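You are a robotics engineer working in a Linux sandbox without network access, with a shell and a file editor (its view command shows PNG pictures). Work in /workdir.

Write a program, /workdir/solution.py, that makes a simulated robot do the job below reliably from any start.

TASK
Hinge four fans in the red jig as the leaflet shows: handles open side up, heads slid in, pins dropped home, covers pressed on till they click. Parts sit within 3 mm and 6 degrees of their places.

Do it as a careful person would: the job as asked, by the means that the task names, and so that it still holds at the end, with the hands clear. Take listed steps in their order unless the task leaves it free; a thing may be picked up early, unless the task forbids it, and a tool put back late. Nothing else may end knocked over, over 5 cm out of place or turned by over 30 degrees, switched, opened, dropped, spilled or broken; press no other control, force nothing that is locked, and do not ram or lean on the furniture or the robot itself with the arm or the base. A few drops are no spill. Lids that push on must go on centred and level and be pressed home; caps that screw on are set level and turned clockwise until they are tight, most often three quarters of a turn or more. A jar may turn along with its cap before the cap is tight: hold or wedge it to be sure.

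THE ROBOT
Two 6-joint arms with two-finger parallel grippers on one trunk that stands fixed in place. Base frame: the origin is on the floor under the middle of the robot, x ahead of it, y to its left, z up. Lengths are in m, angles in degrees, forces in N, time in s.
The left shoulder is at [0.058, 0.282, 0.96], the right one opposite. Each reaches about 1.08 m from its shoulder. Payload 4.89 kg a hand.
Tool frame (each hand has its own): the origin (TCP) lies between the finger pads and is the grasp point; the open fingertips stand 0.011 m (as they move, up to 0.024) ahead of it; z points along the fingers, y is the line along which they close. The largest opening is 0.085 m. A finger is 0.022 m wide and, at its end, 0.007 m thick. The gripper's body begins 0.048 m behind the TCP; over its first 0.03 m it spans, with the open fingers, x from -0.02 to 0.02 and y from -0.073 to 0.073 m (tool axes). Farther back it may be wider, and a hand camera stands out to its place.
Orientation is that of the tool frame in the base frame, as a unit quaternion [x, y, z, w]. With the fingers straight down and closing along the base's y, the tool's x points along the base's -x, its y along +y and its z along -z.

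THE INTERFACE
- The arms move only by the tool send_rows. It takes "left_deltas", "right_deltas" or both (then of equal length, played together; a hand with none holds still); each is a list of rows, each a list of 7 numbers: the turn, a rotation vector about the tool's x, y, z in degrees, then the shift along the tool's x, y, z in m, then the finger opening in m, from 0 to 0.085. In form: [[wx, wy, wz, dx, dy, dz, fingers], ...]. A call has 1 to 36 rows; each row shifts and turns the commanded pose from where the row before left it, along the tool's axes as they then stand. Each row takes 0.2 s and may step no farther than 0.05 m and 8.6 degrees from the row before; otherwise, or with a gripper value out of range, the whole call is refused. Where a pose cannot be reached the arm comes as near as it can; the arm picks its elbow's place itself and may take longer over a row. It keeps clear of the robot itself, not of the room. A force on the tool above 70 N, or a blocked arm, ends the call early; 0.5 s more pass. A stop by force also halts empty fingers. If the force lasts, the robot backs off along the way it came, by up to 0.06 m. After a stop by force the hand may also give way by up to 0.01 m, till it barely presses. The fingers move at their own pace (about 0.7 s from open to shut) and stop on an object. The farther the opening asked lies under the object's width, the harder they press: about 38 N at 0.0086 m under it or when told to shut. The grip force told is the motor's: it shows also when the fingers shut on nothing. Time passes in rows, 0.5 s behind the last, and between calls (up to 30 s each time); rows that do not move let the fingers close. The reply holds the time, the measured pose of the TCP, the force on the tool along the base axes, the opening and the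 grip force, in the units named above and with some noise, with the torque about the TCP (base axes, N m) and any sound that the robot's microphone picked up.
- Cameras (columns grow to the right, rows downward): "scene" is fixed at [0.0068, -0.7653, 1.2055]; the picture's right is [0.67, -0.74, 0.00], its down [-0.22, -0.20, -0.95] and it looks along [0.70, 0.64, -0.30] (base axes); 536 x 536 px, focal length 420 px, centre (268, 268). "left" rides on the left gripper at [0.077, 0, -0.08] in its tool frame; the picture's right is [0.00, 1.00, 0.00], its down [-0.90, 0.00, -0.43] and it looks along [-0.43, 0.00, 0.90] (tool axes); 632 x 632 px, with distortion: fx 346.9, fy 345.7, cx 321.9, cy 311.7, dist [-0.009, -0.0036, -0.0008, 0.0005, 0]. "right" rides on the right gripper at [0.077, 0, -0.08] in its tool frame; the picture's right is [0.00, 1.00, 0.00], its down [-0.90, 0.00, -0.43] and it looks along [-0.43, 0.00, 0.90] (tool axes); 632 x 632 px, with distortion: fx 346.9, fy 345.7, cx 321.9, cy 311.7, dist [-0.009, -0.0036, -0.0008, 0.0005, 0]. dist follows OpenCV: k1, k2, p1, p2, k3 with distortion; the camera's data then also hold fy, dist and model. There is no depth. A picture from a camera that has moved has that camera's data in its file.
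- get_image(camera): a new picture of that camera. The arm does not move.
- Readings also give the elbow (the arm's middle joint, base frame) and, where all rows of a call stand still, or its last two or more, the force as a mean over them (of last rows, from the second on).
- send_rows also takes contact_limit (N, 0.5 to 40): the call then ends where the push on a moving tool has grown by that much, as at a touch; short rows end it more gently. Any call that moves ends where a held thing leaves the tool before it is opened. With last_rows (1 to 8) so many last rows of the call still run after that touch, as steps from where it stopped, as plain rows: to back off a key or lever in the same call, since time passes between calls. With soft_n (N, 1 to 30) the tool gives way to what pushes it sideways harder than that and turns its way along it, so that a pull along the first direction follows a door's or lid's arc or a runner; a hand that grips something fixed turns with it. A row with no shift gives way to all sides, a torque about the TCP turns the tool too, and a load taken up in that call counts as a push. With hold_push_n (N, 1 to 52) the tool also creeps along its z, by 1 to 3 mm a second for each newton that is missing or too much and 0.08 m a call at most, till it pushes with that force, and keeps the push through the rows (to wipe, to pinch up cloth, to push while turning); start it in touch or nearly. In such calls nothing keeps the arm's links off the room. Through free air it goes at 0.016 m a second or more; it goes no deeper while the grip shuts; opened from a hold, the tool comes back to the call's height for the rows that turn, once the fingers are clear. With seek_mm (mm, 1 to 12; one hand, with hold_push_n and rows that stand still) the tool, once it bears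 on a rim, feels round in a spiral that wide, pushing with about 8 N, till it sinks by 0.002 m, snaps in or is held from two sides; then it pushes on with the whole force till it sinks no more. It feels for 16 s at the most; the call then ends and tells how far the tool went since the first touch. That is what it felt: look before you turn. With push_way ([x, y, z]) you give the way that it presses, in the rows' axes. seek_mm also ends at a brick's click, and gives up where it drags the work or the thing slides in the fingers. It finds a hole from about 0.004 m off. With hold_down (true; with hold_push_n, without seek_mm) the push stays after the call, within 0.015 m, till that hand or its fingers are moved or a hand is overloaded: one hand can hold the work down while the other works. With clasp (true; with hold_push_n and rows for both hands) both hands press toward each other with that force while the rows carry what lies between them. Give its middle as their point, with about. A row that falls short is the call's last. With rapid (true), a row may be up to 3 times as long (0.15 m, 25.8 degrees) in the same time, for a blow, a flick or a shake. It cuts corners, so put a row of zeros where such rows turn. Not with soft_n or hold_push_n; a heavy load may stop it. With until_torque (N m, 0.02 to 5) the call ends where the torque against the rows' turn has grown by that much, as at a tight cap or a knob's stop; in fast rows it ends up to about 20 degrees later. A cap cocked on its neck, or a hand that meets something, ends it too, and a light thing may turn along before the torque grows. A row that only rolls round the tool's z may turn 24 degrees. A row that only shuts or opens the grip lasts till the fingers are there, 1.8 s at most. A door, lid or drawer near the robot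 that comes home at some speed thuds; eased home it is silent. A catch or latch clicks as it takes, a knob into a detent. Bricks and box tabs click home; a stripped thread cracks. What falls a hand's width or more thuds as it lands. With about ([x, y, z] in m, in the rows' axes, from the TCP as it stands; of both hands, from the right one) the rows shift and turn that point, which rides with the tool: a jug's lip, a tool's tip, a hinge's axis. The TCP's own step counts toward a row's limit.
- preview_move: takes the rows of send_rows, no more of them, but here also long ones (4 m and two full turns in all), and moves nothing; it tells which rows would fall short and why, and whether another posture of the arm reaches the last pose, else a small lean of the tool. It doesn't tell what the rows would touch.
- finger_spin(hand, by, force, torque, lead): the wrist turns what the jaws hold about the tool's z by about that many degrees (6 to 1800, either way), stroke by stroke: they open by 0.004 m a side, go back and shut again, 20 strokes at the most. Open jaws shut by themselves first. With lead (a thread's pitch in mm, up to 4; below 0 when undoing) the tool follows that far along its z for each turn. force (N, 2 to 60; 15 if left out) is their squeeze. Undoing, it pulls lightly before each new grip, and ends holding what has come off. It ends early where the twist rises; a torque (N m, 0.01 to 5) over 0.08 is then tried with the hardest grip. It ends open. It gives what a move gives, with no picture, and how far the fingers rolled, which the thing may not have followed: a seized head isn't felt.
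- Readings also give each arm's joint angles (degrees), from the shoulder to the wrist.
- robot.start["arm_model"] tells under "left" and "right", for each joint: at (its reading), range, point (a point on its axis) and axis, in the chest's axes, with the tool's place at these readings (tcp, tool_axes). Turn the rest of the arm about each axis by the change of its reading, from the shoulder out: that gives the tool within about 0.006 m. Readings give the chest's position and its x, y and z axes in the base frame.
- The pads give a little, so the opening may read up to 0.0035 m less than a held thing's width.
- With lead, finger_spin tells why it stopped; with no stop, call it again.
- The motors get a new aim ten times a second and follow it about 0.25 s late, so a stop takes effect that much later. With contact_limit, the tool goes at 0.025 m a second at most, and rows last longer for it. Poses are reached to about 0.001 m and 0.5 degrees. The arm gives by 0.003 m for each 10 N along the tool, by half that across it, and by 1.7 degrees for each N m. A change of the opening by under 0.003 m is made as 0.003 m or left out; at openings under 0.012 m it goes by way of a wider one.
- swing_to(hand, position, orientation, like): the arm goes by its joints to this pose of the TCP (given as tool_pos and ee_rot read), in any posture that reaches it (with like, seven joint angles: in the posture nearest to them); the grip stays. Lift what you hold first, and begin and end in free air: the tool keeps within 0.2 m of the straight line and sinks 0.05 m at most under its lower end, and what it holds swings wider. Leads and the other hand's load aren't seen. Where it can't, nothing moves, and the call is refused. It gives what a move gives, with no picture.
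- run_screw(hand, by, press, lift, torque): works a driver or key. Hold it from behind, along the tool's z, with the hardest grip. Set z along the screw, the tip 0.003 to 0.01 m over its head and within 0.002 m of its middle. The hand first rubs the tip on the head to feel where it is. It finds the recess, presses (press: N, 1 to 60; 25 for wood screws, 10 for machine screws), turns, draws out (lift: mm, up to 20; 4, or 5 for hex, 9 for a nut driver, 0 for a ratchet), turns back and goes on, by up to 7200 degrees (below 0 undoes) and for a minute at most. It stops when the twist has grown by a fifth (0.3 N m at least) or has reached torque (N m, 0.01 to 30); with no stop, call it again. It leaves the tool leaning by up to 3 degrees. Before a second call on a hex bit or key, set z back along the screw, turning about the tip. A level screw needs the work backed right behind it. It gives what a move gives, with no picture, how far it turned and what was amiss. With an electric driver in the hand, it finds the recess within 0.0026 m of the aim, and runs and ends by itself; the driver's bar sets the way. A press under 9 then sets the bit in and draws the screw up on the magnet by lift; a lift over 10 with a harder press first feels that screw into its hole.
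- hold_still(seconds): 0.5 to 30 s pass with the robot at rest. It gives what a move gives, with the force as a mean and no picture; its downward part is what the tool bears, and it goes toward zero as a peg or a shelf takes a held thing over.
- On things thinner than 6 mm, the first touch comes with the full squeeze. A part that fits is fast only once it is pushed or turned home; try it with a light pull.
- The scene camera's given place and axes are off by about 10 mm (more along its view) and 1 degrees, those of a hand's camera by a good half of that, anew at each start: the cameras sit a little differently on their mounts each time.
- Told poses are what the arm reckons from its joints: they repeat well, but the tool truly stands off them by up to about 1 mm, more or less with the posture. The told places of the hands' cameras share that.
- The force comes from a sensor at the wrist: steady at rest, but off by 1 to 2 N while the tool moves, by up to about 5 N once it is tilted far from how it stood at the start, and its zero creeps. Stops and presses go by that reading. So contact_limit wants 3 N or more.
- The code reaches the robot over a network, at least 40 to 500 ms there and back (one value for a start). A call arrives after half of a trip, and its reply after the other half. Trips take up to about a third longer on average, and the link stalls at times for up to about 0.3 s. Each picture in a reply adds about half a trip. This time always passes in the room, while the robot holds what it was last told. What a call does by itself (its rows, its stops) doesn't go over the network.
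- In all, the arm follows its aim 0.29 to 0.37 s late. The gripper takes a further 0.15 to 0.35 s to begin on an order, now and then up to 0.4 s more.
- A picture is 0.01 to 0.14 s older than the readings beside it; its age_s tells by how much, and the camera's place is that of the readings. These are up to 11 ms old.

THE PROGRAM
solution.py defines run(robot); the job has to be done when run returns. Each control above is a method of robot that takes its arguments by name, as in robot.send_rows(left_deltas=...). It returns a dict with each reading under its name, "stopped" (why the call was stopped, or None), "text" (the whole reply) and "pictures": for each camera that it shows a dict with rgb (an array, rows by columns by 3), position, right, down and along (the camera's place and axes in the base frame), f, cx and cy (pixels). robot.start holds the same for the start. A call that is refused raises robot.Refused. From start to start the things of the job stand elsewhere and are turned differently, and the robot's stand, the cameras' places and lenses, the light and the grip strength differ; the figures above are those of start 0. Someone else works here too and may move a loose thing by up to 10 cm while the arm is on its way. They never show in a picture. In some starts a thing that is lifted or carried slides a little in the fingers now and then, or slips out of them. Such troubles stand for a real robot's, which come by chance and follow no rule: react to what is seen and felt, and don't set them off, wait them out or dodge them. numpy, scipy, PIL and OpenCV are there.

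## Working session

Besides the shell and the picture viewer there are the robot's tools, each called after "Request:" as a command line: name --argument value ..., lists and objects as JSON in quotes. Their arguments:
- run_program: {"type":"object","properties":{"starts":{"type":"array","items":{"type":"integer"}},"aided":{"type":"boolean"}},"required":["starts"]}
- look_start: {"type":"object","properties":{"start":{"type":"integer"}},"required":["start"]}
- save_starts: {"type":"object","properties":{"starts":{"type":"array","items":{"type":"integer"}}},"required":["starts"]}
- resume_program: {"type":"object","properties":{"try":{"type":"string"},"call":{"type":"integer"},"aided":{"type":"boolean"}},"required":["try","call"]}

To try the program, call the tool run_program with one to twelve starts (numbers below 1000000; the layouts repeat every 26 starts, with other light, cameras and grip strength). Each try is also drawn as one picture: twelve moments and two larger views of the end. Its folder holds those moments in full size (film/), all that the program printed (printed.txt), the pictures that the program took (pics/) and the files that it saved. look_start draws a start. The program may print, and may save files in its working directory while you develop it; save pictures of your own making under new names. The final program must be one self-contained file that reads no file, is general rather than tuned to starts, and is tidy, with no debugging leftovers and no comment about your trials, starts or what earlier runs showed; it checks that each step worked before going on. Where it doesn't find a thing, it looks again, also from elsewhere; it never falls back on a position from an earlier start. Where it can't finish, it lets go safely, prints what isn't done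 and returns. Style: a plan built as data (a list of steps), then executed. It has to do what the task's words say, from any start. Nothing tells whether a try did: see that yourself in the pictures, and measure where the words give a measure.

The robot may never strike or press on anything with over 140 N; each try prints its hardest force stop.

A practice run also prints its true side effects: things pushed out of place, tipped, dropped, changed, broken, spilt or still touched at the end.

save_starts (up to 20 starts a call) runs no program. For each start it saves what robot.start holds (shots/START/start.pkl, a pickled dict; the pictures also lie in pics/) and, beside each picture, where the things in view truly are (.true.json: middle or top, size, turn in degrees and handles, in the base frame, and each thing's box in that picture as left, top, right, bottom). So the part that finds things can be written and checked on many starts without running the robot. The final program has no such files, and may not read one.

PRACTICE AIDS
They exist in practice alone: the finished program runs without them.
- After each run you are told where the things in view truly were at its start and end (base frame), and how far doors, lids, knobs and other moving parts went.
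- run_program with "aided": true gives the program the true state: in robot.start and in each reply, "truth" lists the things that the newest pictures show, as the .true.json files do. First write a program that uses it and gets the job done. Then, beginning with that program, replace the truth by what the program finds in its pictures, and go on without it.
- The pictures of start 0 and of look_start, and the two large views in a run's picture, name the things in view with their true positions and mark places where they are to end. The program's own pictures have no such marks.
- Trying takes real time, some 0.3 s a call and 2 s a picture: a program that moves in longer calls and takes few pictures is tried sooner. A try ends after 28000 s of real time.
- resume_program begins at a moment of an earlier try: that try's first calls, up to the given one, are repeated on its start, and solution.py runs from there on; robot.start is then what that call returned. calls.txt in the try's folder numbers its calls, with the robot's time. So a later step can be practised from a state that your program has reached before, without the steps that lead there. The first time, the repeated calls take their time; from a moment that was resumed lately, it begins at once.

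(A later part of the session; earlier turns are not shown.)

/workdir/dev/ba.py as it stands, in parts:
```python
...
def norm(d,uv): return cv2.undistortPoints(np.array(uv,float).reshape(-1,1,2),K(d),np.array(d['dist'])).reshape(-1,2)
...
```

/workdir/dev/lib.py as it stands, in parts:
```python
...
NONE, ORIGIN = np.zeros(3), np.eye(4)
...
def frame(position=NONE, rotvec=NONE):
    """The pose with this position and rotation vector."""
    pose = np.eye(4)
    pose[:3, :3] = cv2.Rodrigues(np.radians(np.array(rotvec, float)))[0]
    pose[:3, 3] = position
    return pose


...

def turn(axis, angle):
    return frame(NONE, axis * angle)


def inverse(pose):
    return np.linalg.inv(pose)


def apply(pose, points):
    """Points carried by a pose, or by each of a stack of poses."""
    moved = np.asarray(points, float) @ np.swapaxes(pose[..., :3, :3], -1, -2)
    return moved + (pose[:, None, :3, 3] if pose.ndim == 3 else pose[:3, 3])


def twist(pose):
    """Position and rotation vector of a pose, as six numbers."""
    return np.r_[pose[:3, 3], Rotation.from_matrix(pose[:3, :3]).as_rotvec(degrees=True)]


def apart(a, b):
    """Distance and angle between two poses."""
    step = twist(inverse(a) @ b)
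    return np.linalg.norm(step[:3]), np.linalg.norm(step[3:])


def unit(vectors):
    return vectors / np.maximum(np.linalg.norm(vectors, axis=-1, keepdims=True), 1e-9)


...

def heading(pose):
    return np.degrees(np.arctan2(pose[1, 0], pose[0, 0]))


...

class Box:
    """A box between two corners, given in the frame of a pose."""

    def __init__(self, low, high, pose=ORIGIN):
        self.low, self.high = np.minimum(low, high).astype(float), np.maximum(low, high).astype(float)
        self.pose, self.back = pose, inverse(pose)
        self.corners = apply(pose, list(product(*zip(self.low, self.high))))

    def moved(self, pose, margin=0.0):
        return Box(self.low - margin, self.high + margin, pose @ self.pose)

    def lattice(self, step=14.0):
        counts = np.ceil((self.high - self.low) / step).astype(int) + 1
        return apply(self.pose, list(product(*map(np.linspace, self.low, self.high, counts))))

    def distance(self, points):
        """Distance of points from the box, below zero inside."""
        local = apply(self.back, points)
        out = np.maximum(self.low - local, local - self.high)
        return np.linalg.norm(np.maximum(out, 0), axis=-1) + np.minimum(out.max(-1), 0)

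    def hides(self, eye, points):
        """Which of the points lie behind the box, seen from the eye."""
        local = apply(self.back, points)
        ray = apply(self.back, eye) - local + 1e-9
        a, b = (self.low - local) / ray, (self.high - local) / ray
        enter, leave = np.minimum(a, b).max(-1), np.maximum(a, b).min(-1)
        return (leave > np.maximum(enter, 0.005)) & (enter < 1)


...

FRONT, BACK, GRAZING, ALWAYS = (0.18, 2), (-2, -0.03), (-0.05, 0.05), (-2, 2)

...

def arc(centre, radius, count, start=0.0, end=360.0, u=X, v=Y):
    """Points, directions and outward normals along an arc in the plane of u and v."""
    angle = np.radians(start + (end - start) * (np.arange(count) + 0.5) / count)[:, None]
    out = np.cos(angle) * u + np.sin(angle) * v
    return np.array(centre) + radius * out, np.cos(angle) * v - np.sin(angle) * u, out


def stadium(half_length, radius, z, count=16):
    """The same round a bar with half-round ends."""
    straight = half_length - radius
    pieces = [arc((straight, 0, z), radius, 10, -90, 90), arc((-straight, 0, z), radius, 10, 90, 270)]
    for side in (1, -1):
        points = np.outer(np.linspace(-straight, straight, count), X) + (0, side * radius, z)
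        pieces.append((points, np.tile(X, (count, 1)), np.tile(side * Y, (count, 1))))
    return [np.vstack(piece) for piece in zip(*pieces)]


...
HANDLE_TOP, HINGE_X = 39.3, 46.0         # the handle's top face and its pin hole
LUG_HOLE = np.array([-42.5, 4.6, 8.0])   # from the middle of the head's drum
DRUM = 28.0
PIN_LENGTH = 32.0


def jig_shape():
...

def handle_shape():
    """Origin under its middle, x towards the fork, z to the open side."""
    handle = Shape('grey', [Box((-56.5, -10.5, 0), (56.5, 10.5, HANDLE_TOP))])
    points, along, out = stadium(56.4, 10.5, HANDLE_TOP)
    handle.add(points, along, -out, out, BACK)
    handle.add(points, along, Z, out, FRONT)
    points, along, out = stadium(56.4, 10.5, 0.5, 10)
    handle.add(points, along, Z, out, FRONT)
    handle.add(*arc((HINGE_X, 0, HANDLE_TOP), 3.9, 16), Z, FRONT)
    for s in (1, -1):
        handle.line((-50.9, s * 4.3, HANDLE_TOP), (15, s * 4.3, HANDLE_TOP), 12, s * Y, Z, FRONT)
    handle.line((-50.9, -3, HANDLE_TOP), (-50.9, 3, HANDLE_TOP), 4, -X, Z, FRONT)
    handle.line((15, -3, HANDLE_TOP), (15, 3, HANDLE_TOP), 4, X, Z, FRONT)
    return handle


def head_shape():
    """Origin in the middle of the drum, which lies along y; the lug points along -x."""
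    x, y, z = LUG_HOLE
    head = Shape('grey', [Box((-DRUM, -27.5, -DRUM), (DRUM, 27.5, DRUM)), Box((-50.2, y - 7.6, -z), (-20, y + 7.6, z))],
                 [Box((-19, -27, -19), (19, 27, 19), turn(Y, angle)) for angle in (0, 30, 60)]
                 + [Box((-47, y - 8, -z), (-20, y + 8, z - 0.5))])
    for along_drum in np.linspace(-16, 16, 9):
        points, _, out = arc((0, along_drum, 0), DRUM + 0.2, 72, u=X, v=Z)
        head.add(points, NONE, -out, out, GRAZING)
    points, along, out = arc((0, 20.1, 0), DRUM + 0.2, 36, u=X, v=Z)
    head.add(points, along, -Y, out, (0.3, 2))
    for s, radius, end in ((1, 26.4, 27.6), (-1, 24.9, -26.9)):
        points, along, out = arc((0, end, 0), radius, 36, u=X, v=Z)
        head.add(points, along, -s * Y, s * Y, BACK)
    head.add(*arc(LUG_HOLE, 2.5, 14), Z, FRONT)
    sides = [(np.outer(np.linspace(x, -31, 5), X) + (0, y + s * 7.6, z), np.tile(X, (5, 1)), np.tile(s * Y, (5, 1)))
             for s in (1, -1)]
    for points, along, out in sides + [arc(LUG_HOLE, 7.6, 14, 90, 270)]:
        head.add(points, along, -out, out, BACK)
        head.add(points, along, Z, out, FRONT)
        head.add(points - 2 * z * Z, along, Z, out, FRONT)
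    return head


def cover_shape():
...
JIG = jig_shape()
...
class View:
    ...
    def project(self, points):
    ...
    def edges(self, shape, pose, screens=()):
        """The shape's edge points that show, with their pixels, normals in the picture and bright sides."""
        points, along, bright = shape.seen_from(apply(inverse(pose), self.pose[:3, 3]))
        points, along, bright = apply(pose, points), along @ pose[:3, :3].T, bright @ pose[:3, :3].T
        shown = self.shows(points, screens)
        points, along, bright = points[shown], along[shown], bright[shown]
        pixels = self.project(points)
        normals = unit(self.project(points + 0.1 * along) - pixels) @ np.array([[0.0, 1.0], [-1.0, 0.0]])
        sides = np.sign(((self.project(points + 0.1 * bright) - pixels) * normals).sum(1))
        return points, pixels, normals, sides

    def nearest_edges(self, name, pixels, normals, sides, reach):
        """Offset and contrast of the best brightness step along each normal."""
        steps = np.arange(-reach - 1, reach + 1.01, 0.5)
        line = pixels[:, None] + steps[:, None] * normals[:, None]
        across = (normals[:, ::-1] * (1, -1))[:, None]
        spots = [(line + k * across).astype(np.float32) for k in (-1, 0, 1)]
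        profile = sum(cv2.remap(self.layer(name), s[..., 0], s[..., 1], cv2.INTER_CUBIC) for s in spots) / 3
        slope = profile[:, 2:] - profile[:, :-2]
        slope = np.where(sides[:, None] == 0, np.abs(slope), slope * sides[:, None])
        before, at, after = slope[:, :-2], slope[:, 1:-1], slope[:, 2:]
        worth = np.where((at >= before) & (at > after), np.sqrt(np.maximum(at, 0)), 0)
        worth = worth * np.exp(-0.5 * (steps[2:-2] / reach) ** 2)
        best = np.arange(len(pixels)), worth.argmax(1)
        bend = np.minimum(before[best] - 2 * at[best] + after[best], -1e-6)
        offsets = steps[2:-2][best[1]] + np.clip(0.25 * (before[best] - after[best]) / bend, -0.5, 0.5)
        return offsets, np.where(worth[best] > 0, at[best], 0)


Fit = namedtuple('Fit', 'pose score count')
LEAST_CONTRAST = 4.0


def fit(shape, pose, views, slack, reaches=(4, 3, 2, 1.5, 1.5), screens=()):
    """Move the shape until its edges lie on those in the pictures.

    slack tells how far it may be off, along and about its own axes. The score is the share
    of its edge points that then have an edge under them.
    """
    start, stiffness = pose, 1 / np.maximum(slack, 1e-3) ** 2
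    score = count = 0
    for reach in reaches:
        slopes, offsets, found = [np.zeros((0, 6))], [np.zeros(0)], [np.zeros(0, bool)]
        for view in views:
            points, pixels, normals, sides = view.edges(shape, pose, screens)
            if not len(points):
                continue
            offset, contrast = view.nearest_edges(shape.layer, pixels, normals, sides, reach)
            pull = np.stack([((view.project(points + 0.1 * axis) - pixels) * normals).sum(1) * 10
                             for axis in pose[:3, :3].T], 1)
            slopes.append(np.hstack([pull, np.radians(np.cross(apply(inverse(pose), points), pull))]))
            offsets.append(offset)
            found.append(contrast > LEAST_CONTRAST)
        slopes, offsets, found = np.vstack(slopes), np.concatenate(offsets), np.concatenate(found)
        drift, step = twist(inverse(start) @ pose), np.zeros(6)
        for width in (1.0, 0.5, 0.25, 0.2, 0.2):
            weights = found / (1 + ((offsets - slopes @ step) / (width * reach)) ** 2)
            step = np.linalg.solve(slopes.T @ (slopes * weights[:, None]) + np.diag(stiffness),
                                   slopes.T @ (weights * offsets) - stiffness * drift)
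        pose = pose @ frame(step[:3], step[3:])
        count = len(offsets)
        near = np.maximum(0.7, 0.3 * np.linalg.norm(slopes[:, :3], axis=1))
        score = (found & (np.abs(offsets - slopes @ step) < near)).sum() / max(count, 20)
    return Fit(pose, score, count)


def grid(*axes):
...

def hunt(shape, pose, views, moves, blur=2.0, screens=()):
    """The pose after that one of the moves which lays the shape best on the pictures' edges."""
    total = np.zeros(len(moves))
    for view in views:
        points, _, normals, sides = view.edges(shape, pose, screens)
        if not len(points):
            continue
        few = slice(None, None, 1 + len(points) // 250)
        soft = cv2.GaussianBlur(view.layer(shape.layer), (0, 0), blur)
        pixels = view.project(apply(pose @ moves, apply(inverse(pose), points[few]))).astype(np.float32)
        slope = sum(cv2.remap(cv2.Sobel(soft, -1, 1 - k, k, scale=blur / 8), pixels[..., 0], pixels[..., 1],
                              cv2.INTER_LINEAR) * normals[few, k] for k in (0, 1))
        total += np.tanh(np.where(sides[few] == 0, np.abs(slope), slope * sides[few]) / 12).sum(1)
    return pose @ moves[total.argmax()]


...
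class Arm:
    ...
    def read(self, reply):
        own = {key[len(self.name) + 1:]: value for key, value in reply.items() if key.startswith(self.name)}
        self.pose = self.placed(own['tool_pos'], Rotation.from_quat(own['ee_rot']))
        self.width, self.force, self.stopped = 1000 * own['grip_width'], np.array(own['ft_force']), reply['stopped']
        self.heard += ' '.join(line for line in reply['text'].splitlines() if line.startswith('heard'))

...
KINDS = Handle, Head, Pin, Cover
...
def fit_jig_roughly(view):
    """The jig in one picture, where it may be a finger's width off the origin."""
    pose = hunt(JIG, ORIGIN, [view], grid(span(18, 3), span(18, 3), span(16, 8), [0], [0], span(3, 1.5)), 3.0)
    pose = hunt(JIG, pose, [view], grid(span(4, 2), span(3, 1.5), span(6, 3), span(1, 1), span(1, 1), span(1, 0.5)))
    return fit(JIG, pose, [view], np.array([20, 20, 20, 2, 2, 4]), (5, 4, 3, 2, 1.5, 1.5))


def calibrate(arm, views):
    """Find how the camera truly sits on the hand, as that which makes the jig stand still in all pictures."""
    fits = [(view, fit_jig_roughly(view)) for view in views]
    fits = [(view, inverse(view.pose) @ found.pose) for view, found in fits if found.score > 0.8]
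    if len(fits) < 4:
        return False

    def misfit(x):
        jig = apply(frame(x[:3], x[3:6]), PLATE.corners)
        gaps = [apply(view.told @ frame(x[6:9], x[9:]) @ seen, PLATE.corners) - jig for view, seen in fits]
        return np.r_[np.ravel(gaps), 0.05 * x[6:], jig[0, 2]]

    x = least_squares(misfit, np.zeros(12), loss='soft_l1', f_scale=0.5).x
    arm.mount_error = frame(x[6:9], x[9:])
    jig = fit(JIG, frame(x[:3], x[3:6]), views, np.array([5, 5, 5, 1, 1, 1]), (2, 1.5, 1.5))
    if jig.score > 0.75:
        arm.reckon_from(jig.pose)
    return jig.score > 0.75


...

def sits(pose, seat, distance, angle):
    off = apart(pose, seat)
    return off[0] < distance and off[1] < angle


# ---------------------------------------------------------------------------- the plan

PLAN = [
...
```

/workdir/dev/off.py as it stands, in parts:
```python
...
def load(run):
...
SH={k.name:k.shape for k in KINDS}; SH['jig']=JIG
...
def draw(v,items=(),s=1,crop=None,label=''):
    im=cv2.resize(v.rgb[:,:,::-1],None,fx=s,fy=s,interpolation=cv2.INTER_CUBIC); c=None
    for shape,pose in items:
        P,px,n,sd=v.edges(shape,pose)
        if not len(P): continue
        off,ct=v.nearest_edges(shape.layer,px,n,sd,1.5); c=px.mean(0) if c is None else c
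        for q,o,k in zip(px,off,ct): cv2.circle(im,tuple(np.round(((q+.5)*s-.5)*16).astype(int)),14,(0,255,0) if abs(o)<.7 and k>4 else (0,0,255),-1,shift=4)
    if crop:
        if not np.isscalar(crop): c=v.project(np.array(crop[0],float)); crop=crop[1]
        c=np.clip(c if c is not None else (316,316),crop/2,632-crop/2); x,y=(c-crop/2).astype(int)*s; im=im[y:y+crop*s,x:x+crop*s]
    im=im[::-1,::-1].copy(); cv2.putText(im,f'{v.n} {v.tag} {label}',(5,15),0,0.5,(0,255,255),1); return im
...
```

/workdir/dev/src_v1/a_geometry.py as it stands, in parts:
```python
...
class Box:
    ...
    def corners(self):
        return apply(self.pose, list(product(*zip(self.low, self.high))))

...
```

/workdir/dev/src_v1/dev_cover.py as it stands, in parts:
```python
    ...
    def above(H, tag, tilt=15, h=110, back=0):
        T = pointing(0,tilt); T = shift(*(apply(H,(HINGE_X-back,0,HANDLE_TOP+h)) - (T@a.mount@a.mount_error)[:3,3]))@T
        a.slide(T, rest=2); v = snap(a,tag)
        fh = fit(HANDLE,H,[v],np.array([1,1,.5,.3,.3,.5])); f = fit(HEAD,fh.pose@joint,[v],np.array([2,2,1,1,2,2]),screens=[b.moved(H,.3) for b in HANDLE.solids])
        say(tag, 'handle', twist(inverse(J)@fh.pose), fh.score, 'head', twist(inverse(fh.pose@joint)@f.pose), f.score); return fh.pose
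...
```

View /workdir/dev/o.png

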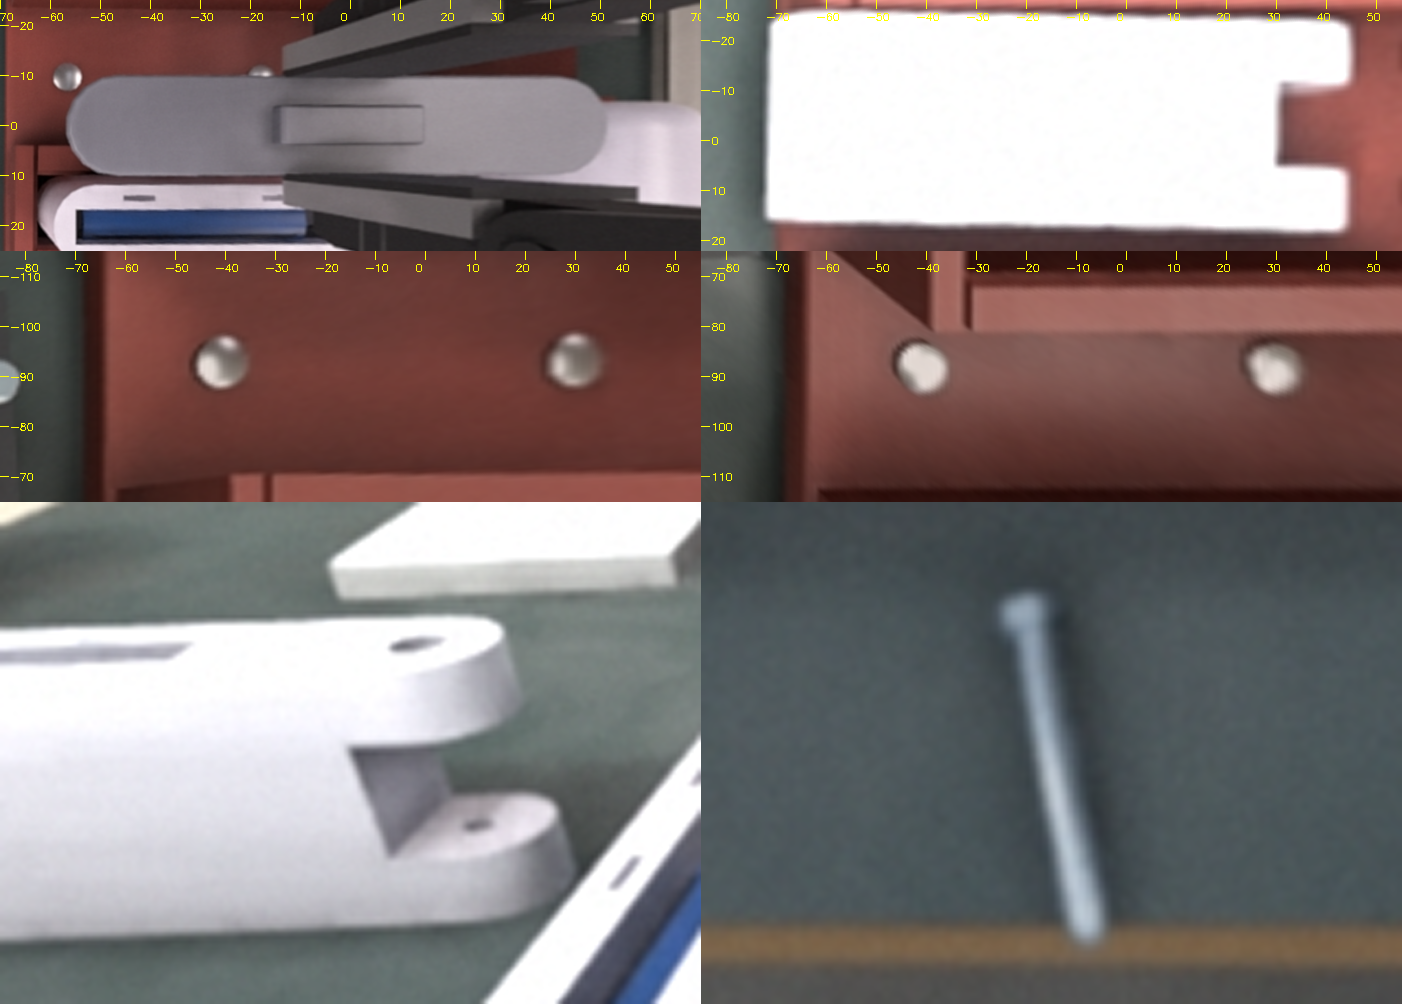

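```bash
cd /workdir; cp -r src src_v1; cp dev/lib.py dev/lib_v1.py; python3 - <<'E'
s=open('src/a_geometry.py').read()
a=s.index('class Box:')
s=s[:a]+'''def levelled(pose, point=NONE):
    """In the frame of a pose: the frame at the point whose axes are the world's."""
    level = inverse(pose)
    level[:3, 3] = point
    return level


def outside(gaps):
    """Distance from a box, given how far a point lies beyond each pair of its faces."""
    return np.linalg.norm(np.maximum(gaps, 0), axis=-1) + np.minimum(gaps.max(-1), 0)


class Box:
    """A box between two corners, given in the frame of a pose. Its edges along z may be rounded."""

    def __init__(self, low, high, pose=ORIGIN, radius=0.0):
        self.low, self.high = np.minimum(low, high).astype(float), np.maximum(low, high).astype(float)
        self.pose, self.back, self.radius = pose, inverse(pose), radius
        self.corners = apply(pose, list(product(*zip(self.low, self.high))))

    def moved(self, pose, margin=0.0):
        return Box(self.low - margin, self.high + margin, pose @ self.pose, self.radius)

    def lattice(self, step=14.0):
        """Points spread evenly over and through the box."""
        counts = np.ceil((self.high - self.low) / step).astype(int) + 1
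        points = np.array(list(product(*map(np.linspace, self.low, self.high, counts))))
        inset = self.radius * (X + Y)
        core = np.clip(points, self.low + inset, self.high - inset)
        length = np.minimum(np.linalg.norm(points - core, axis=1, keepdims=True), self.radius)
        return apply(self.pose, core + length * unit(points - core))

    def distance(self, points):
        """Distance of points from the box, below zero inside."""
        local = apply(self.back, points)
        gaps = np.maximum(self.low - local, local - self.high)
        if self.radius:
            gaps = np.stack([outside(gaps[..., :2] + self.radius) - self.radius, gaps[..., 2]], -1)
        return outside(gaps)

    def hides(self, eye, points):
        """Which of the points lie behind the box, seen from the eye."""
        local = apply(self.back, points)
        ray = apply(self.back, eye) - local + 1e-9
        a, b = (self.low - local) / ray, (self.high - local) / ray
        enter, leave = np.minimum(a, b).max(-1), np.maximum(a, b).min(-1)
        return (leave > np.maximum(enter, 0.005)) & (enter < 1)


def room_round(points, sizes, obstacles):
    """For each row of balls, the least distance of any of them from the obstacles, up to 20."""
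    flat, sizes = points.reshape(-1, 3), np.broadcast_to(sizes, points.shape[:2]).ravel()
    order = np.argsort(flat[:, 2] - sizes)
    flat, sizes, room = flat[order], sizes[order], np.full(len(order), 20.0)
    x, y, bottoms, reach = flat[:, 0].copy(), flat[:, 1].copy(), flat[:, 2] - sizes, sizes + 20
    for box in obstacles:
        low, high = box.corners.min(0), box.corners.max(0)
        few = slice(np.searchsorted(bottoms, high[2] + 20))
        near = np.flatnonzero((y[few] > low[1] - reach[few]) & (y[few] < high[1] + reach[few]))
        near = near[(x[near] > low[0] - reach[near]) & (x[near] < high[0] + reach[near])]
        room[near] = np.minimum(room[near], box.distance(flat[near]) - sizes[near])
    room[order] = room.copy()
    return room.reshape(points.shape[:2]).min(1)


'''
s=s.replace('''def unit(vectors):''','''def sits(pose, seat, distance, angle):
    """Whether a pose is within this distance and angle of another."""
    off = apart(pose, seat)
    return off[0] < distance and off[1] < angle


def unit(vectors):''')
s=s.replace('''def heading(pose):
    return np.degrees(np.arctan2(pose[1, 0], pose[0, 0]))''','''def heading(pose):
    return np.degrees(np.arctan2(pose[..., 1, 0], pose[..., 0, 0]))''')
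s=s.replace('''def turn(axis, angle):
    return frame(NONE, axis * angle)
''','''def turn(axis, angle):
    return frame(NONE, axis * angle)


def frames(twists):
    """A stack of poses from rows of position and rotation vector."""
    poses = np.tile(ORIGIN, (len(twists), 1, 1))
    poses[:, :3, :3] = Rotation.from_rotvec(twists[:, 3:], degrees=True).as_matrix()
    poses[:, :3, 3] = twists[:, :3]
    return poses


def grid(x=(0,), y=(0,), z=(0,), roll=(0,), pitch=(0,), yaw=(0,)):
    """Moves: all combinations of the given values along and about x, y and z."""
    return frames(np.array(list(product(x, y, z, roll, pitch, yaw)), float))


def span(reach, step):
    return np.arange(-reach, reach + 1e-6, step)
''')
open('src/a_geometry.py','w').write(s)

s=open('src/b_shapes.py').read()
a=s.index('FRONT, BACK'); b=s.index('def arc(')
s=s[:a]+'''FRONT, BACK, GRAZING, NOT_BACK, ALWAYS = (0.18, 2), (-2, -0.03), (-0.05, 0.05), (-0.03, 2), (-2, 2)


class Shape:
    """What a camera sees of a thing: points on its edges, in the thing's own frame.

    Each point has the edge's direction (none on a curved face, where the edge is the
    skyline) and the way to the brighter side (none if unknown). It shows while, for each
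    of its two faces, the cosine between the normal and the way to the camera is within limits.
    """

    def __init__(self, layer, solids, screens=()):
        self.layer, self.solids, self.screens = layer, list(solids), list(screens)
        self.table = np.zeros((0, 19))

    def add(self, points, along, bright, face=NONE, limits=ALWAYS, other=NONE, other_limits=ALWAYS):
        columns = points, along, bright, face, limits, other, other_limits
        rows = np.hstack([np.broadcast_to(column, (len(points), np.shape(column)[-1])) for column in columns])
        self.table = np.vstack([self.table, rows])

    def line(self, a, b, count, *looks):
        self.add(*straight(a, b, count), *looks)

    def rim(self, points, along, face, other, pale=True):
        """An edge between two faces: a skyline while one of them shows, a crease while both do."""
        self.add(points, along, -other * pale, other, BACK, face, NOT_BACK)
        self.add(points, along, -face * pale, face, BACK, other, FRONT)
        self.add(points, along, (face - other) * pale, face, FRONT, other, FRONT)

    def seen_from(self, eye, up):
        """Points, their edges' directions and bright sides that show from the eye, with the light from above."""
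        points, along, bright, face, limits, other, other_limits = np.split(self.table, [3, 6, 9, 12, 14, 17], axis=1)
        ray, shown = unit(eye - points), np.ones(len(points), bool)
        for normal, (least, most) in ((face, limits.T), (other, other_limits.T)):
            cosine = (ray * normal).sum(1)
            shown &= (cosine > least) & (cosine < most)
        for box in self.screens:
            shown[shown] = ~box.hides(eye, points[shown])
        along = np.where(along.any(1, keepdims=True), along, np.cross(face, ray))
        crease = (limits[:, 0] == FRONT[0]) & (other_limits[:, 0] == FRONT[0])
        bright = bright * np.where(crease, np.round(bright @ up), 1)[:, None]
        return points[shown], along[shown], bright[shown]


def straight(a, b, count):
    """Points and directions along a line."""
    a, b = np.array(a, float), np.array(b, float)
    return a + np.outer((np.arange(count) + 0.5) / count, b - a), np.tile(unit(b - a), (count, 1))


'''+s[b:]
a=s.index('def stadium('); b=s.index('LANES =')
s=s[:a]+'''def rounded(middle, radius, straights, start=None):
    """The same round a half-round end on the +x side of the middle, with straight sides back to start."""
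    x, y, z = middle
    pieces = [arc(middle, radius, 12, -90, 90)]
    for side in (1, -1):
        points, along = straight((start, y + side * radius, z), (x, y + side * radius, z), straights)
        pieces.append((points, along, np.tile(side * Y, (straights, 1))))
    return [np.vstack(piece) for piece in zip(*pieces)]


def stadium(half_length, radius, z):
    """The same round a bar with two half-round ends."""
    half = rounded((half_length - radius, 0, z), radius, 8, 0)
    return [np.vstack([piece, piece * (-1, -1, 1)]) for piece in half]


'''+s[b:]
s=s.replace("def rounded(middle, radius, straights, start=None):","def rounded(middle, radius, straights, start):")
s=s.replace("PIN_LENGTH = 32.0\n","PIN_LENGTH = 32.0\nBOLTS = [Box((x - 6, y - 6, 6), (x + 6, y + 6, 8), radius=6) for x in (-40, 30) for y in (-90, 90)]\n")
a=s.index('def handle_shape'); b=s.index('JIG = ')
s=s[:a]+'''def handle_shape():
    """Origin under its middle, x towards the fork, z to the open side."""
    fork, floor, ceiling = 35.0, 11.1, 27.5
    handle = Shape('grey', [Box((-56.5, -10.5, 0), (56.5, 10.5, HANDLE_TOP), radius=10.5)],
                   [Box((-46, -10, 0.6), (fork - 0.5, 10, 38.7)), Box((fork, -7, 0.6), (53, 7, floor - 0.6)),
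                    Box((fork, -7, ceiling + 0.6), (53, 7, 38.7))])
    for z, face in ((HANDLE_TOP, Z), (0.4, -Z)):
        points, along, out = stadium(56.4, 10.5, z)
        handle.rim(points, along, face, out)
    for z, face in ((floor, Z), (ceiling, -Z)):
        points, along, out = rounded((HINGE_X, 0, z), 10.5, 2, fork)
        handle.rim(points[::2], along[::2], face, out[::2])
    for x, heights, start in ((-46, np.linspace(4, 35, 6), 90), (46, (3, 8, 31, 36), -90)):
        for z in heights:
            points, _, out = arc((x, 0, z), 10.5, 31, start, start + 180)
            handle.add(points, NONE, -out, out, GRAZING)
    handle.add(*arc((HINGE_X, 0, HANDLE_TOP), 3.9, 16), Z, FRONT)
    for s in (1, -1):
        handle.rim(*straight((fork, s * 10.5, floor), (fork, s * 10.5, ceiling), 5), s * Y, X)
        handle.line((-50.9, s * 4.3, HANDLE_TOP), (15, s * 4.3, HANDLE_TOP), 12, s * Y, Z, FRONT)
    handle.line((-50.9, -3, HANDLE_TOP), (-50.9, 3, HANDLE_TOP), 4, -X, Z, FRONT)
    handle.line((15, -3, HANDLE_TOP), (15, 3, HANDLE_TOP), 4, X, Z, FRONT)
    return handle


def head_shape():
    """Origin in the middle of the drum, which lies along y with the grille at +y; the lug points along -x."""
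    x, y, z = LUG_HOLE
    drum = Box((-DRUM, -DRUM, -27.5), (DRUM, DRUM, 27.5), turn(X, 90), DRUM)
    head = Shape('grey', [drum, Box((-50.2, y - 7.6, -z), (-20, y + 7.6, z), radius=7.5)],
                 [Box((-19, -26, -19), (19, 26, 19), turn(Y, angle)) for angle in (0, 30, 60)]
                 + [Box((-47, y - 6, 0.5 - z), (-20, y + 6, z - 0.5))])
    for along_drum in np.linspace(-16, 16, 9):
        points, _, out = arc((0, along_drum, 0), DRUM + 0.2, 72, u=X, v=Z)
        head.add(points, NONE, -out, out, GRAZING)
    points, along, out = arc((0, 20.1, 0), DRUM + 0.2, 36, u=X, v=Z)
    head.add(points, along, -Y, out, (0.3, 2))
    for s, radius, end in ((1, 26.4, 27.6), (-1, 24.9, -26.9)):
        for rim, distance, limits in ((radius, end, (-0.7, -0.03)), (radius + 0.6, end - s, (0.1, 0.7)),
                                      (DRUM, s * 22.5, (0.7, 2)), (DRUM, s * 22.5, (-2, -0.7))):
            points, along, out = arc((0, distance, 0), rim, 36, u=X, v=Z)
            if limits[0] > 0:
                head.add(points, along, -out, s * Y, limits, out, BACK)
            else:
                head.add(points, along, -s * Y, s * Y, limits, out, NOT_BACK)
    for s in (1, -1):
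        head.add(*arc((x, y, s * z), 2.5, 14), s * Z, FRONT)
        points, along, out = (piece * (-1, 1, 1) for piece in rounded((-x, y, s * z), 7.6, 5, 31))
        head.rim(points, along, s * Z, out)
    return head


def cover_shape():
    """Origin in the middle of its top face; underneath it has a rib."""
    cover = Shape('grey', [Box((-56.5, -10.3, -3), (56.5, 10.3, 0), radius=10.3), Box((-15, -3.8, -6), (15, 3.8, -3))],
                  [Box((-50, -9, -2.2), (50, 9, -0.4))])
    for z, face in ((0.0, Z), (-2.6, -Z)):
        points, along, out = stadium(55.9, 10.2, z)
        cover.add(points, along, NONE, out, BACK, face, NOT_BACK)
    for s in (1, -1):
        for z, limits in ((-6, ALWAYS), (-3, FRONT)):
            cover.line((-14, s * 3.8, z), (14, s * 3.8, z), 7, NONE, s * Y, limits, -Z, FRONT)
            cover.line((s * 14.7, -3, z), (s * 14.7, 3, z), 2, NONE, s * X, limits, -Z, FRONT)
    return cover


def pin_shape():
    """Origin in the middle of its head's top, the shank along -z."""
    pin = Shape('grey', [Box((-3.5, -3.5, -2.5), (3.5, 3.5, 0), radius=3.5),
                         Box((-2, -2, -PIN_LENGTH), (2, 2, -2.5), radius=2)], [Box((-2.3, -2.3, -2), (2.3, 2.3, -0.5))])
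    points, along, out = arc((0, 0, -0.3), 3.3, 20)
    pin.add(points, along, -out, Z, FRONT)
    pin.add(points, along, -Z, Z, (-2, FRONT[0]), out, (0.4, 2))
    for radius, heights in ((3.4, (-0.8, -1.3, -1.8)), (2.0, np.linspace(-6, 1.5 - PIN_LENGTH, 16))):
        for z in heights:
            points, _, out = arc((0, 0, z), radius, 63)
            pin.add(points, NONE, NONE, out, GRAZING)
    points, along, out = arc((0, 0, 0.3 - PIN_LENGTH), 1.8, 16)
    pin.add(points, along, NONE, out, (0.25, 2))
    return pin


'''+s[b:]
open('src/b_shapes.py','w').write(s)

s=open('src/c_vision.py').read()
s=s.replace("shape.seen_from(apply(inverse(pose), self.pose[:3, 3]))","shape.seen_from(apply(inverse(pose), self.pose[:3, 3]), pose[2, :3])")
s=s.replace('''        """Offset and contrast of the best brightness step along each normal."""''','''        """Offset and contrast of the best brightness step along each normal, and where all is glaring white."""''')
s=s.replace("        return offsets, np.where(worth[best] > 0, at[best], 0)","        return offsets, np.where(worth[best] > 0, at[best], 0), profile.min(1) > 238")
a=s.index("Fit = namedtuple"); b=s.index("def hunt(")
s=s[:a]+'''Fit = namedtuple('Fit', 'pose score count')
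LEAST_CONTRAST = 4.0


def fit(shape, pose, views, slack, reaches=(4, 3, 2, 1.5, 1.5), screens=(), pivot=ORIGIN):
    """Move the shape until its edges lie on those in the pictures.

    slack tells how far it may be off, along and about the axes of the pivot (a frame that rides
    on the shape). The score is the share of its edge points that then have an edge under them.
    """
    start, stiffness = pose @ pivot, 1 / np.array(slack, float) ** 2
    score = count = 0
    for reach in reaches:
        axes, rows = pose @ pivot, [np.zeros((0, 9))]
        for view in views:
            points, pixels, normals, sides = view.edges(shape, pose, screens)
            if len(points):
                pull = np.stack([((view.project(points + 0.1 * axis) - pixels) * normals).sum(1) * 10
                                 for axis in axes[:3, :3].T], 1)
                rows.append(np.column_stack([pull, np.radians(np.cross(apply(inverse(axes), points), pull)),
                                             *view.nearest_edges(shape.layer, pixels, normals, sides, reach)]))
        rows = np.vstack(rows)
        slopes, offsets, found, glare = rows[:, :6], rows[:, 6], rows[:, 7] > LEAST_CONTRAST, rows[:, 8] > 0
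        drift, step = twist(inverse(start) @ axes), np.zeros(6)
        for width in (1.0, 0.5, 0.25, 0.2, 0.2):
            weights = found / (1 + ((offsets - slopes @ step) / (width * reach)) ** 2)
            step = np.linalg.solve(slopes.T @ (slopes * weights[:, None]) + np.diag(stiffness),
                                   slopes.T @ (weights * offsets) - stiffness * drift)
        pose = axes @ frame(step[:3], step[3:]) @ inverse(pivot)
        near = np.maximum(0.7, 0.3 * np.linalg.norm(slopes[:, :3], axis=1))
        hits = found & (np.abs(offsets - slopes @ step) < near)
        count = (hits | ~glare).sum()
        score = hits.sum() / max(count, 20)
    return Fit(pose, score, count)


'''+s[b:]
open('src/c_vision.py','w').write(s)
s=open('src/f_find.py').read()
s=s.replace("grid(span(18, 3), span(18, 3), span(16, 8), [0], [0], span(3, 1.5))","grid(span(18, 3), span(18, 3), span(16, 8), yaw=span(3, 1.5))")
s=s.replace("np.array([20, 20, 20, 2, 2, 4])","(20, 20, 20, 2, 2, 4)").replace("np.array([5, 5, 5, 1, 1, 1])","(5, 5, 5, 1, 1, 1)")
open('src/f_find.py','w').write(s)
s=open('dev/off.py').read()
s=s.replace("off,ct=v.nearest_edges","off,ct,_=v.nearest_edges")
open('dev/off.py','w').write(s)
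E
./build.sh; cd dev; cat > refit.py <<'E'
from off import *
import collections
# refit the logged single-view fits with the present shapes
S=collections.defaultdict(list)
for run in sys.argv[1:]:
    V=load(run)
    for v in V[25:]:
        for k in dict.fromkeys(f[0] for f in v.fits):
            if k=='jig': continue
            _,p,sc=max([f for f in v.fits if f[0]==k],key=lambda f:f[2])
            if sc<0.5: continue
            K=[x for x in KINDS if x.name==k][0]
            scr=JIG.screens+[b.moved(pp,0.5) for kk,pp,ss in v.fits if kk not in(k,'jig') for b in SH[kk].solids]
            f=fit(SH[k],p,[v],(1,1,1,0.5,1,1),(2,1.5,1.5),scr)
            held=np.linalg.norm(p[:3,3]-v.tool[:3,3])<62 and v.gap<K.width+2
            S[k,held].append(np.r_[sc,f.score,twist(inverse(p)@f.pose),v.n])
for k,a in S.items():
    a=np.array(a); print(k,len(a),'old',np.percentile(a[:,0],[0,10,50]),'new',np.percentile(a[:,1],[0,10,50]),'d',a[:,2:8].mean(0),'sd',a[:,2:8].std(0))
E
python3 refit.py 017_start17 017_start22 017_start23 017_start24 017_start15
```

```text
1356 solution.py
('handle', np.False_) 110 old [0.59 0.95 1.  ] new [0.75 0.89 0.97] d [-0.06 -0.    0.04 -0.    0.04 -0.01] sd [0.14 0.05 0.14 0.07 0.13 0.03]
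('handle', True) 44 old [0.65 0.9  0.98] new [0.78 0.88 0.98] d [-0.02  0.02  0.03  0.03  0.02  0.  ] sd [0.1  0.11 0.08 0.17 0.06 0.02]
('head', False) 34 old [0.77 0.92 0.95] new [0.84 0.9  0.93] d [-0.01  0.01 -0.01  0.    0.02  0.02] sd [0.02 0.01 0.04 0.02 0.03 0.02]
('head', True) 34 old [0.73 0.87 0.92] new [0.8  0.86 0.93] d [ 0.02  0.03 -0.04  0.02  0.01  0.03] sd [0.02 0.02 0.05 0.03 0.05 0.05]
('pin', np.False_) 15 old [0.51 0.53 0.57] new [0.45 0.48 0.56] d [ 0.03 -0.01 -0.04 -0.   -0.08 -0.  ] sd [0.02 0.02 0.02 0.04 0.02 0.  ]
('pin', True) 34 old [0.64 0.79 0.88] new [0.65 0.78 0.87] d [ 0.01 -0.   -0.    0.01  0.   -0.  ] sd [0.05 0.02 0.04 0.06 0.05 0.  ]
('cover', np.False_) 19 old [1. 1. 1.] new [1. 1. 1.] d [ 0.02  0.    0.05 -0.    0.08  0.  ] sd [0.04 0.01 0.09 0.   0.03 0.02]
('cover', True) 36 old [0.53 0.67 0.85] new [0.85 0.87 0.94] d [ 0.07  0.04  0.11 -0.01  0.05 -0.03] sd [0.14 0.09 0.2  0.01 0.21 0.09]
```

```bash
cd /workdir; ls; ls src dev; wc -l src/*; cat build.sh; cat src/a_geometry.py
```

```text
__pycache__
build.sh
dev
pics
runs
shots
solution.py
src
src_v1
start0
dev:
ba.py
ba2.py
base.py
cams.py
crop.py
edge.py
fitjig.py
fitparts.py
jigs.pkl
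kin.py
layouts.py
lib.py
lib_v1.py
m_left0.png
m_left1.png
m_right0.png
m_right1.png
m_scene0.png
m_scene1.png
mos.py
mosaic.py
o.png
o2.png
o_c.png
o_h.png
off.py
ortho.py
p1.txt
p2.txt
plan_all.py
refit.py
show.py
src_v1
t.py
tab.py
why.py

src:
a_geometry.py
b_shapes.py
c_vision.py
d_arm.py
dev_common.py
e_parts.py
f_find.py
g_moves.py
h_job.py
i_run.py
  168 src/a_geometry.py
  199 src/b_shapes.py
  179 src/c_vision.py
  177 src/d_arm.py
   69 src/dev_common.py
  111 src/e_parts.py
   82 src/f_find.py
  106 src/g_moves.py
  307 src/h_job.py
   27 src/i_run.py
 1425 total
#!/bin/bash
# build.sh [dev files...]: the program's parts, then any development hooks
cd /workdir; cat src/[a-z]_*.py > solution.py; cp solution.py dev/lib.py
for f in "$@"; do cat src/dev_$f.py >> solution.py; done
python3 -m py_compile solution.py && wc -l solution.py
"""Hinge four fans in the red jig: handles in, heads slid on, pins dropped, covers pressed on.

Lengths are in millimetres and angles in degrees; a pose is a 4 x 4 matrix. Once the jig is
found, everything is reckoned in its frame: z up from the bench, x away from the robot.
"""
from collections import namedtuple
from functools import cached_property
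from itertools import product

import cv2
import numpy as np
from scipy.optimize import least_squares
from scipy.spatial.transform import Rotation


class Trouble(Exception):
    """A step did not work."""


# ---------------------------------------------------------------------------- geometry

X, Y, Z = np.eye(3)
NONE, ORIGIN = np.zeros(3), np.eye(4)
DOWN = np.diag([-1.0, 1.0, -1.0, 1.0])


def frame(position=NONE, rotvec=NONE):
    """The pose with this position and rotation vector."""
    pose = np.eye(4)
    pose[:3, :3] = cv2.Rodrigues(np.radians(np.array(rotvec, float)))[0]
    pose[:3, 3] = position
    return pose


def shift(x=0.0, y=0.0, z=0.0):
    return frame((x, y, z))


def turn(axis, angle):
    return frame(NONE, axis * angle)


def frames(twists):
    """A stack of poses from rows of position and rotation vector."""
    poses = np.tile(ORIGIN, (len(twists), 1, 1))
    poses[:, :3, :3] = Rotation.from_rotvec(twists[:, 3:], degrees=True).as_matrix()
    poses[:, :3, 3] = twists[:, :3]
    return poses


def grid(x=(0,), y=(0,), z=(0,), roll=(0,), pitch=(0,), yaw=(0,)):
    """Moves: all combinations of the given values along and about x, y and z."""
    return frames(np.array(list(product(x, y, z, roll, pitch, yaw)), float))


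def span(reach, step):
    return np.arange(-reach, reach + 1e-6, step)


def inverse(pose):
    return np.linalg.inv(pose)


def apply(pose, points):
    """Points carried by a pose, or by each of a stack of poses."""
    moved = np.asarray(points, float) @ np.swapaxes(pose[..., :3, :3], -1, -2)
    return moved + (pose[:, None, :3, 3] if pose.ndim == 3 else pose[:3, 3])


def twist(pose):
    """Position and rotation vector of a pose, as six numbers."""
    return np.r_[pose[:3, 3], Rotation.from_matrix(pose[:3, :3]).as_rotvec(degrees=True)]


def apart(a, b):
    """Distance and angle between two poses."""
    step = twist(inverse(a) @ b)
    return np.linalg.norm(step[:3]), np.linalg.norm(step[3:])


def sits(pose, seat, distance, angle):
    """Whether a pose is within this distance and angle of another."""
    off = apart(pose, seat)
    return off[0] < distance and off[1] < angle


def unit(vectors):
    return vectors / np.maximum(np.linalg.norm(vectors, axis=-1, keepdims=True), 1e-9)


def wrap(angle):
    return (angle + 180.0) % 360.0 - 180.0


def heading(pose):
    return np.degrees(np.arctan2(pose[..., 1, 0], pose[..., 0, 0]))


def pointing(yaw=0.0, tilt=0.0):
    """Tool axes with the fingers down, turned by yaw and tilted to point away from the camera's side."""
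    return turn(Z, yaw) @ turn(Y, -tilt) @ DOWN


def levelled(pose, point=NONE):
    """In the frame of a pose: the frame at the point whose axes are the world's."""
    level = inverse(pose)
    level[:3, 3] = point
    return level


def outside(gaps):
    """Distance from a box, given how far a point lies beyond each pair of its faces."""
    return np.linalg.norm(np.maximum(gaps, 0), axis=-1) + np.minimum(gaps.max(-1), 0)


class Box:
    """A box between two corners, given in the frame of a pose. Its edges along z may be rounded."""

    def __init__(self, low, high, pose=ORIGIN, radius=0.0):
        self.low, self.high = np.minimum(low, high).astype(float), np.maximum(low, high).astype(float)
        self.pose, self.back, self.radius = pose, inverse(pose), radius
        self.corners = apply(pose, list(product(*zip(self.low, self.high))))

    def moved(self, pose, margin=0.0):
        return Box(self.low - margin, self.high + margin, pose @ self.pose, self.radius)

    def lattice(self, step=14.0):
        """Points spread evenly over and through the box."""
        counts = np.ceil((self.high - self.low) / step).astype(int) + 1
        points = np.array(list(product(*map(np.linspace, self.low, self.high, counts))))
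        inset = self.radius * (X + Y)
        core = np.clip(points, self.low + inset, self.high - inset)
        length = np.minimum(np.linalg.norm(points - core, axis=1, keepdims=True), self.radius)
        return apply(self.pose, core + length * unit(points - core))

    def distance(self, points):
        """Distance of points from the box, below zero inside."""
        local = apply(self.back, points)
        gaps = np.maximum(self.low - local, local - self.high)
        if self.radius:
            gaps = np.stack([outside(gaps[..., :2] + self.radius) - self.radius, gaps[..., 2]], -1)
        return outside(gaps)

    def hides(self, eye, points):
        """Which of the points lie behind the box, seen from the eye."""
        local = apply(self.back, points)
        ray = apply(self.back, eye) - local + 1e-9
        a, b = (self.low - local) / ray, (self.high - local) / ray
        enter, leave = np.minimum(a, b).max(-1), np.maximum(a, b).min(-1)
        return (leave > np.maximum(enter, 0.005)) & (enter < 1)


def room_round(points, sizes, obstacles):
    """For each row of balls, the least distance of any of them from the obstacles, up to 20."""
    flat, sizes = points.reshape(-1, 3), np.broadcast_to(sizes, points.shape[:2]).ravel()
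    order = np.argsort(flat[:, 2] - sizes)
    flat, sizes, room = flat[order], sizes[order], np.full(len(order), 20.0)
    x, y, bottoms, reach = flat[:, 0].copy(), flat[:, 1].copy(), flat[:, 2] - sizes, sizes + 20
    for box in obstacles:
        low, high = box.corners.min(0), box.corners.max(0)
        few = slice(np.searchsorted(bottoms, high[2] + 20))
        near = np.flatnonzero((y[few] > low[1] - reach[few]) & (y[few] < high[1] + reach[few]))
        near = near[(x[near] > low[0] - reach[near]) & (x[near] < high[0] + reach[near])]
        room[near] = np.minimum(room[near], box.distance(flat[near]) - sizes[near])
    room[order] = room.copy()
    return room.reshape(points.shape[:2]).min(1)
```

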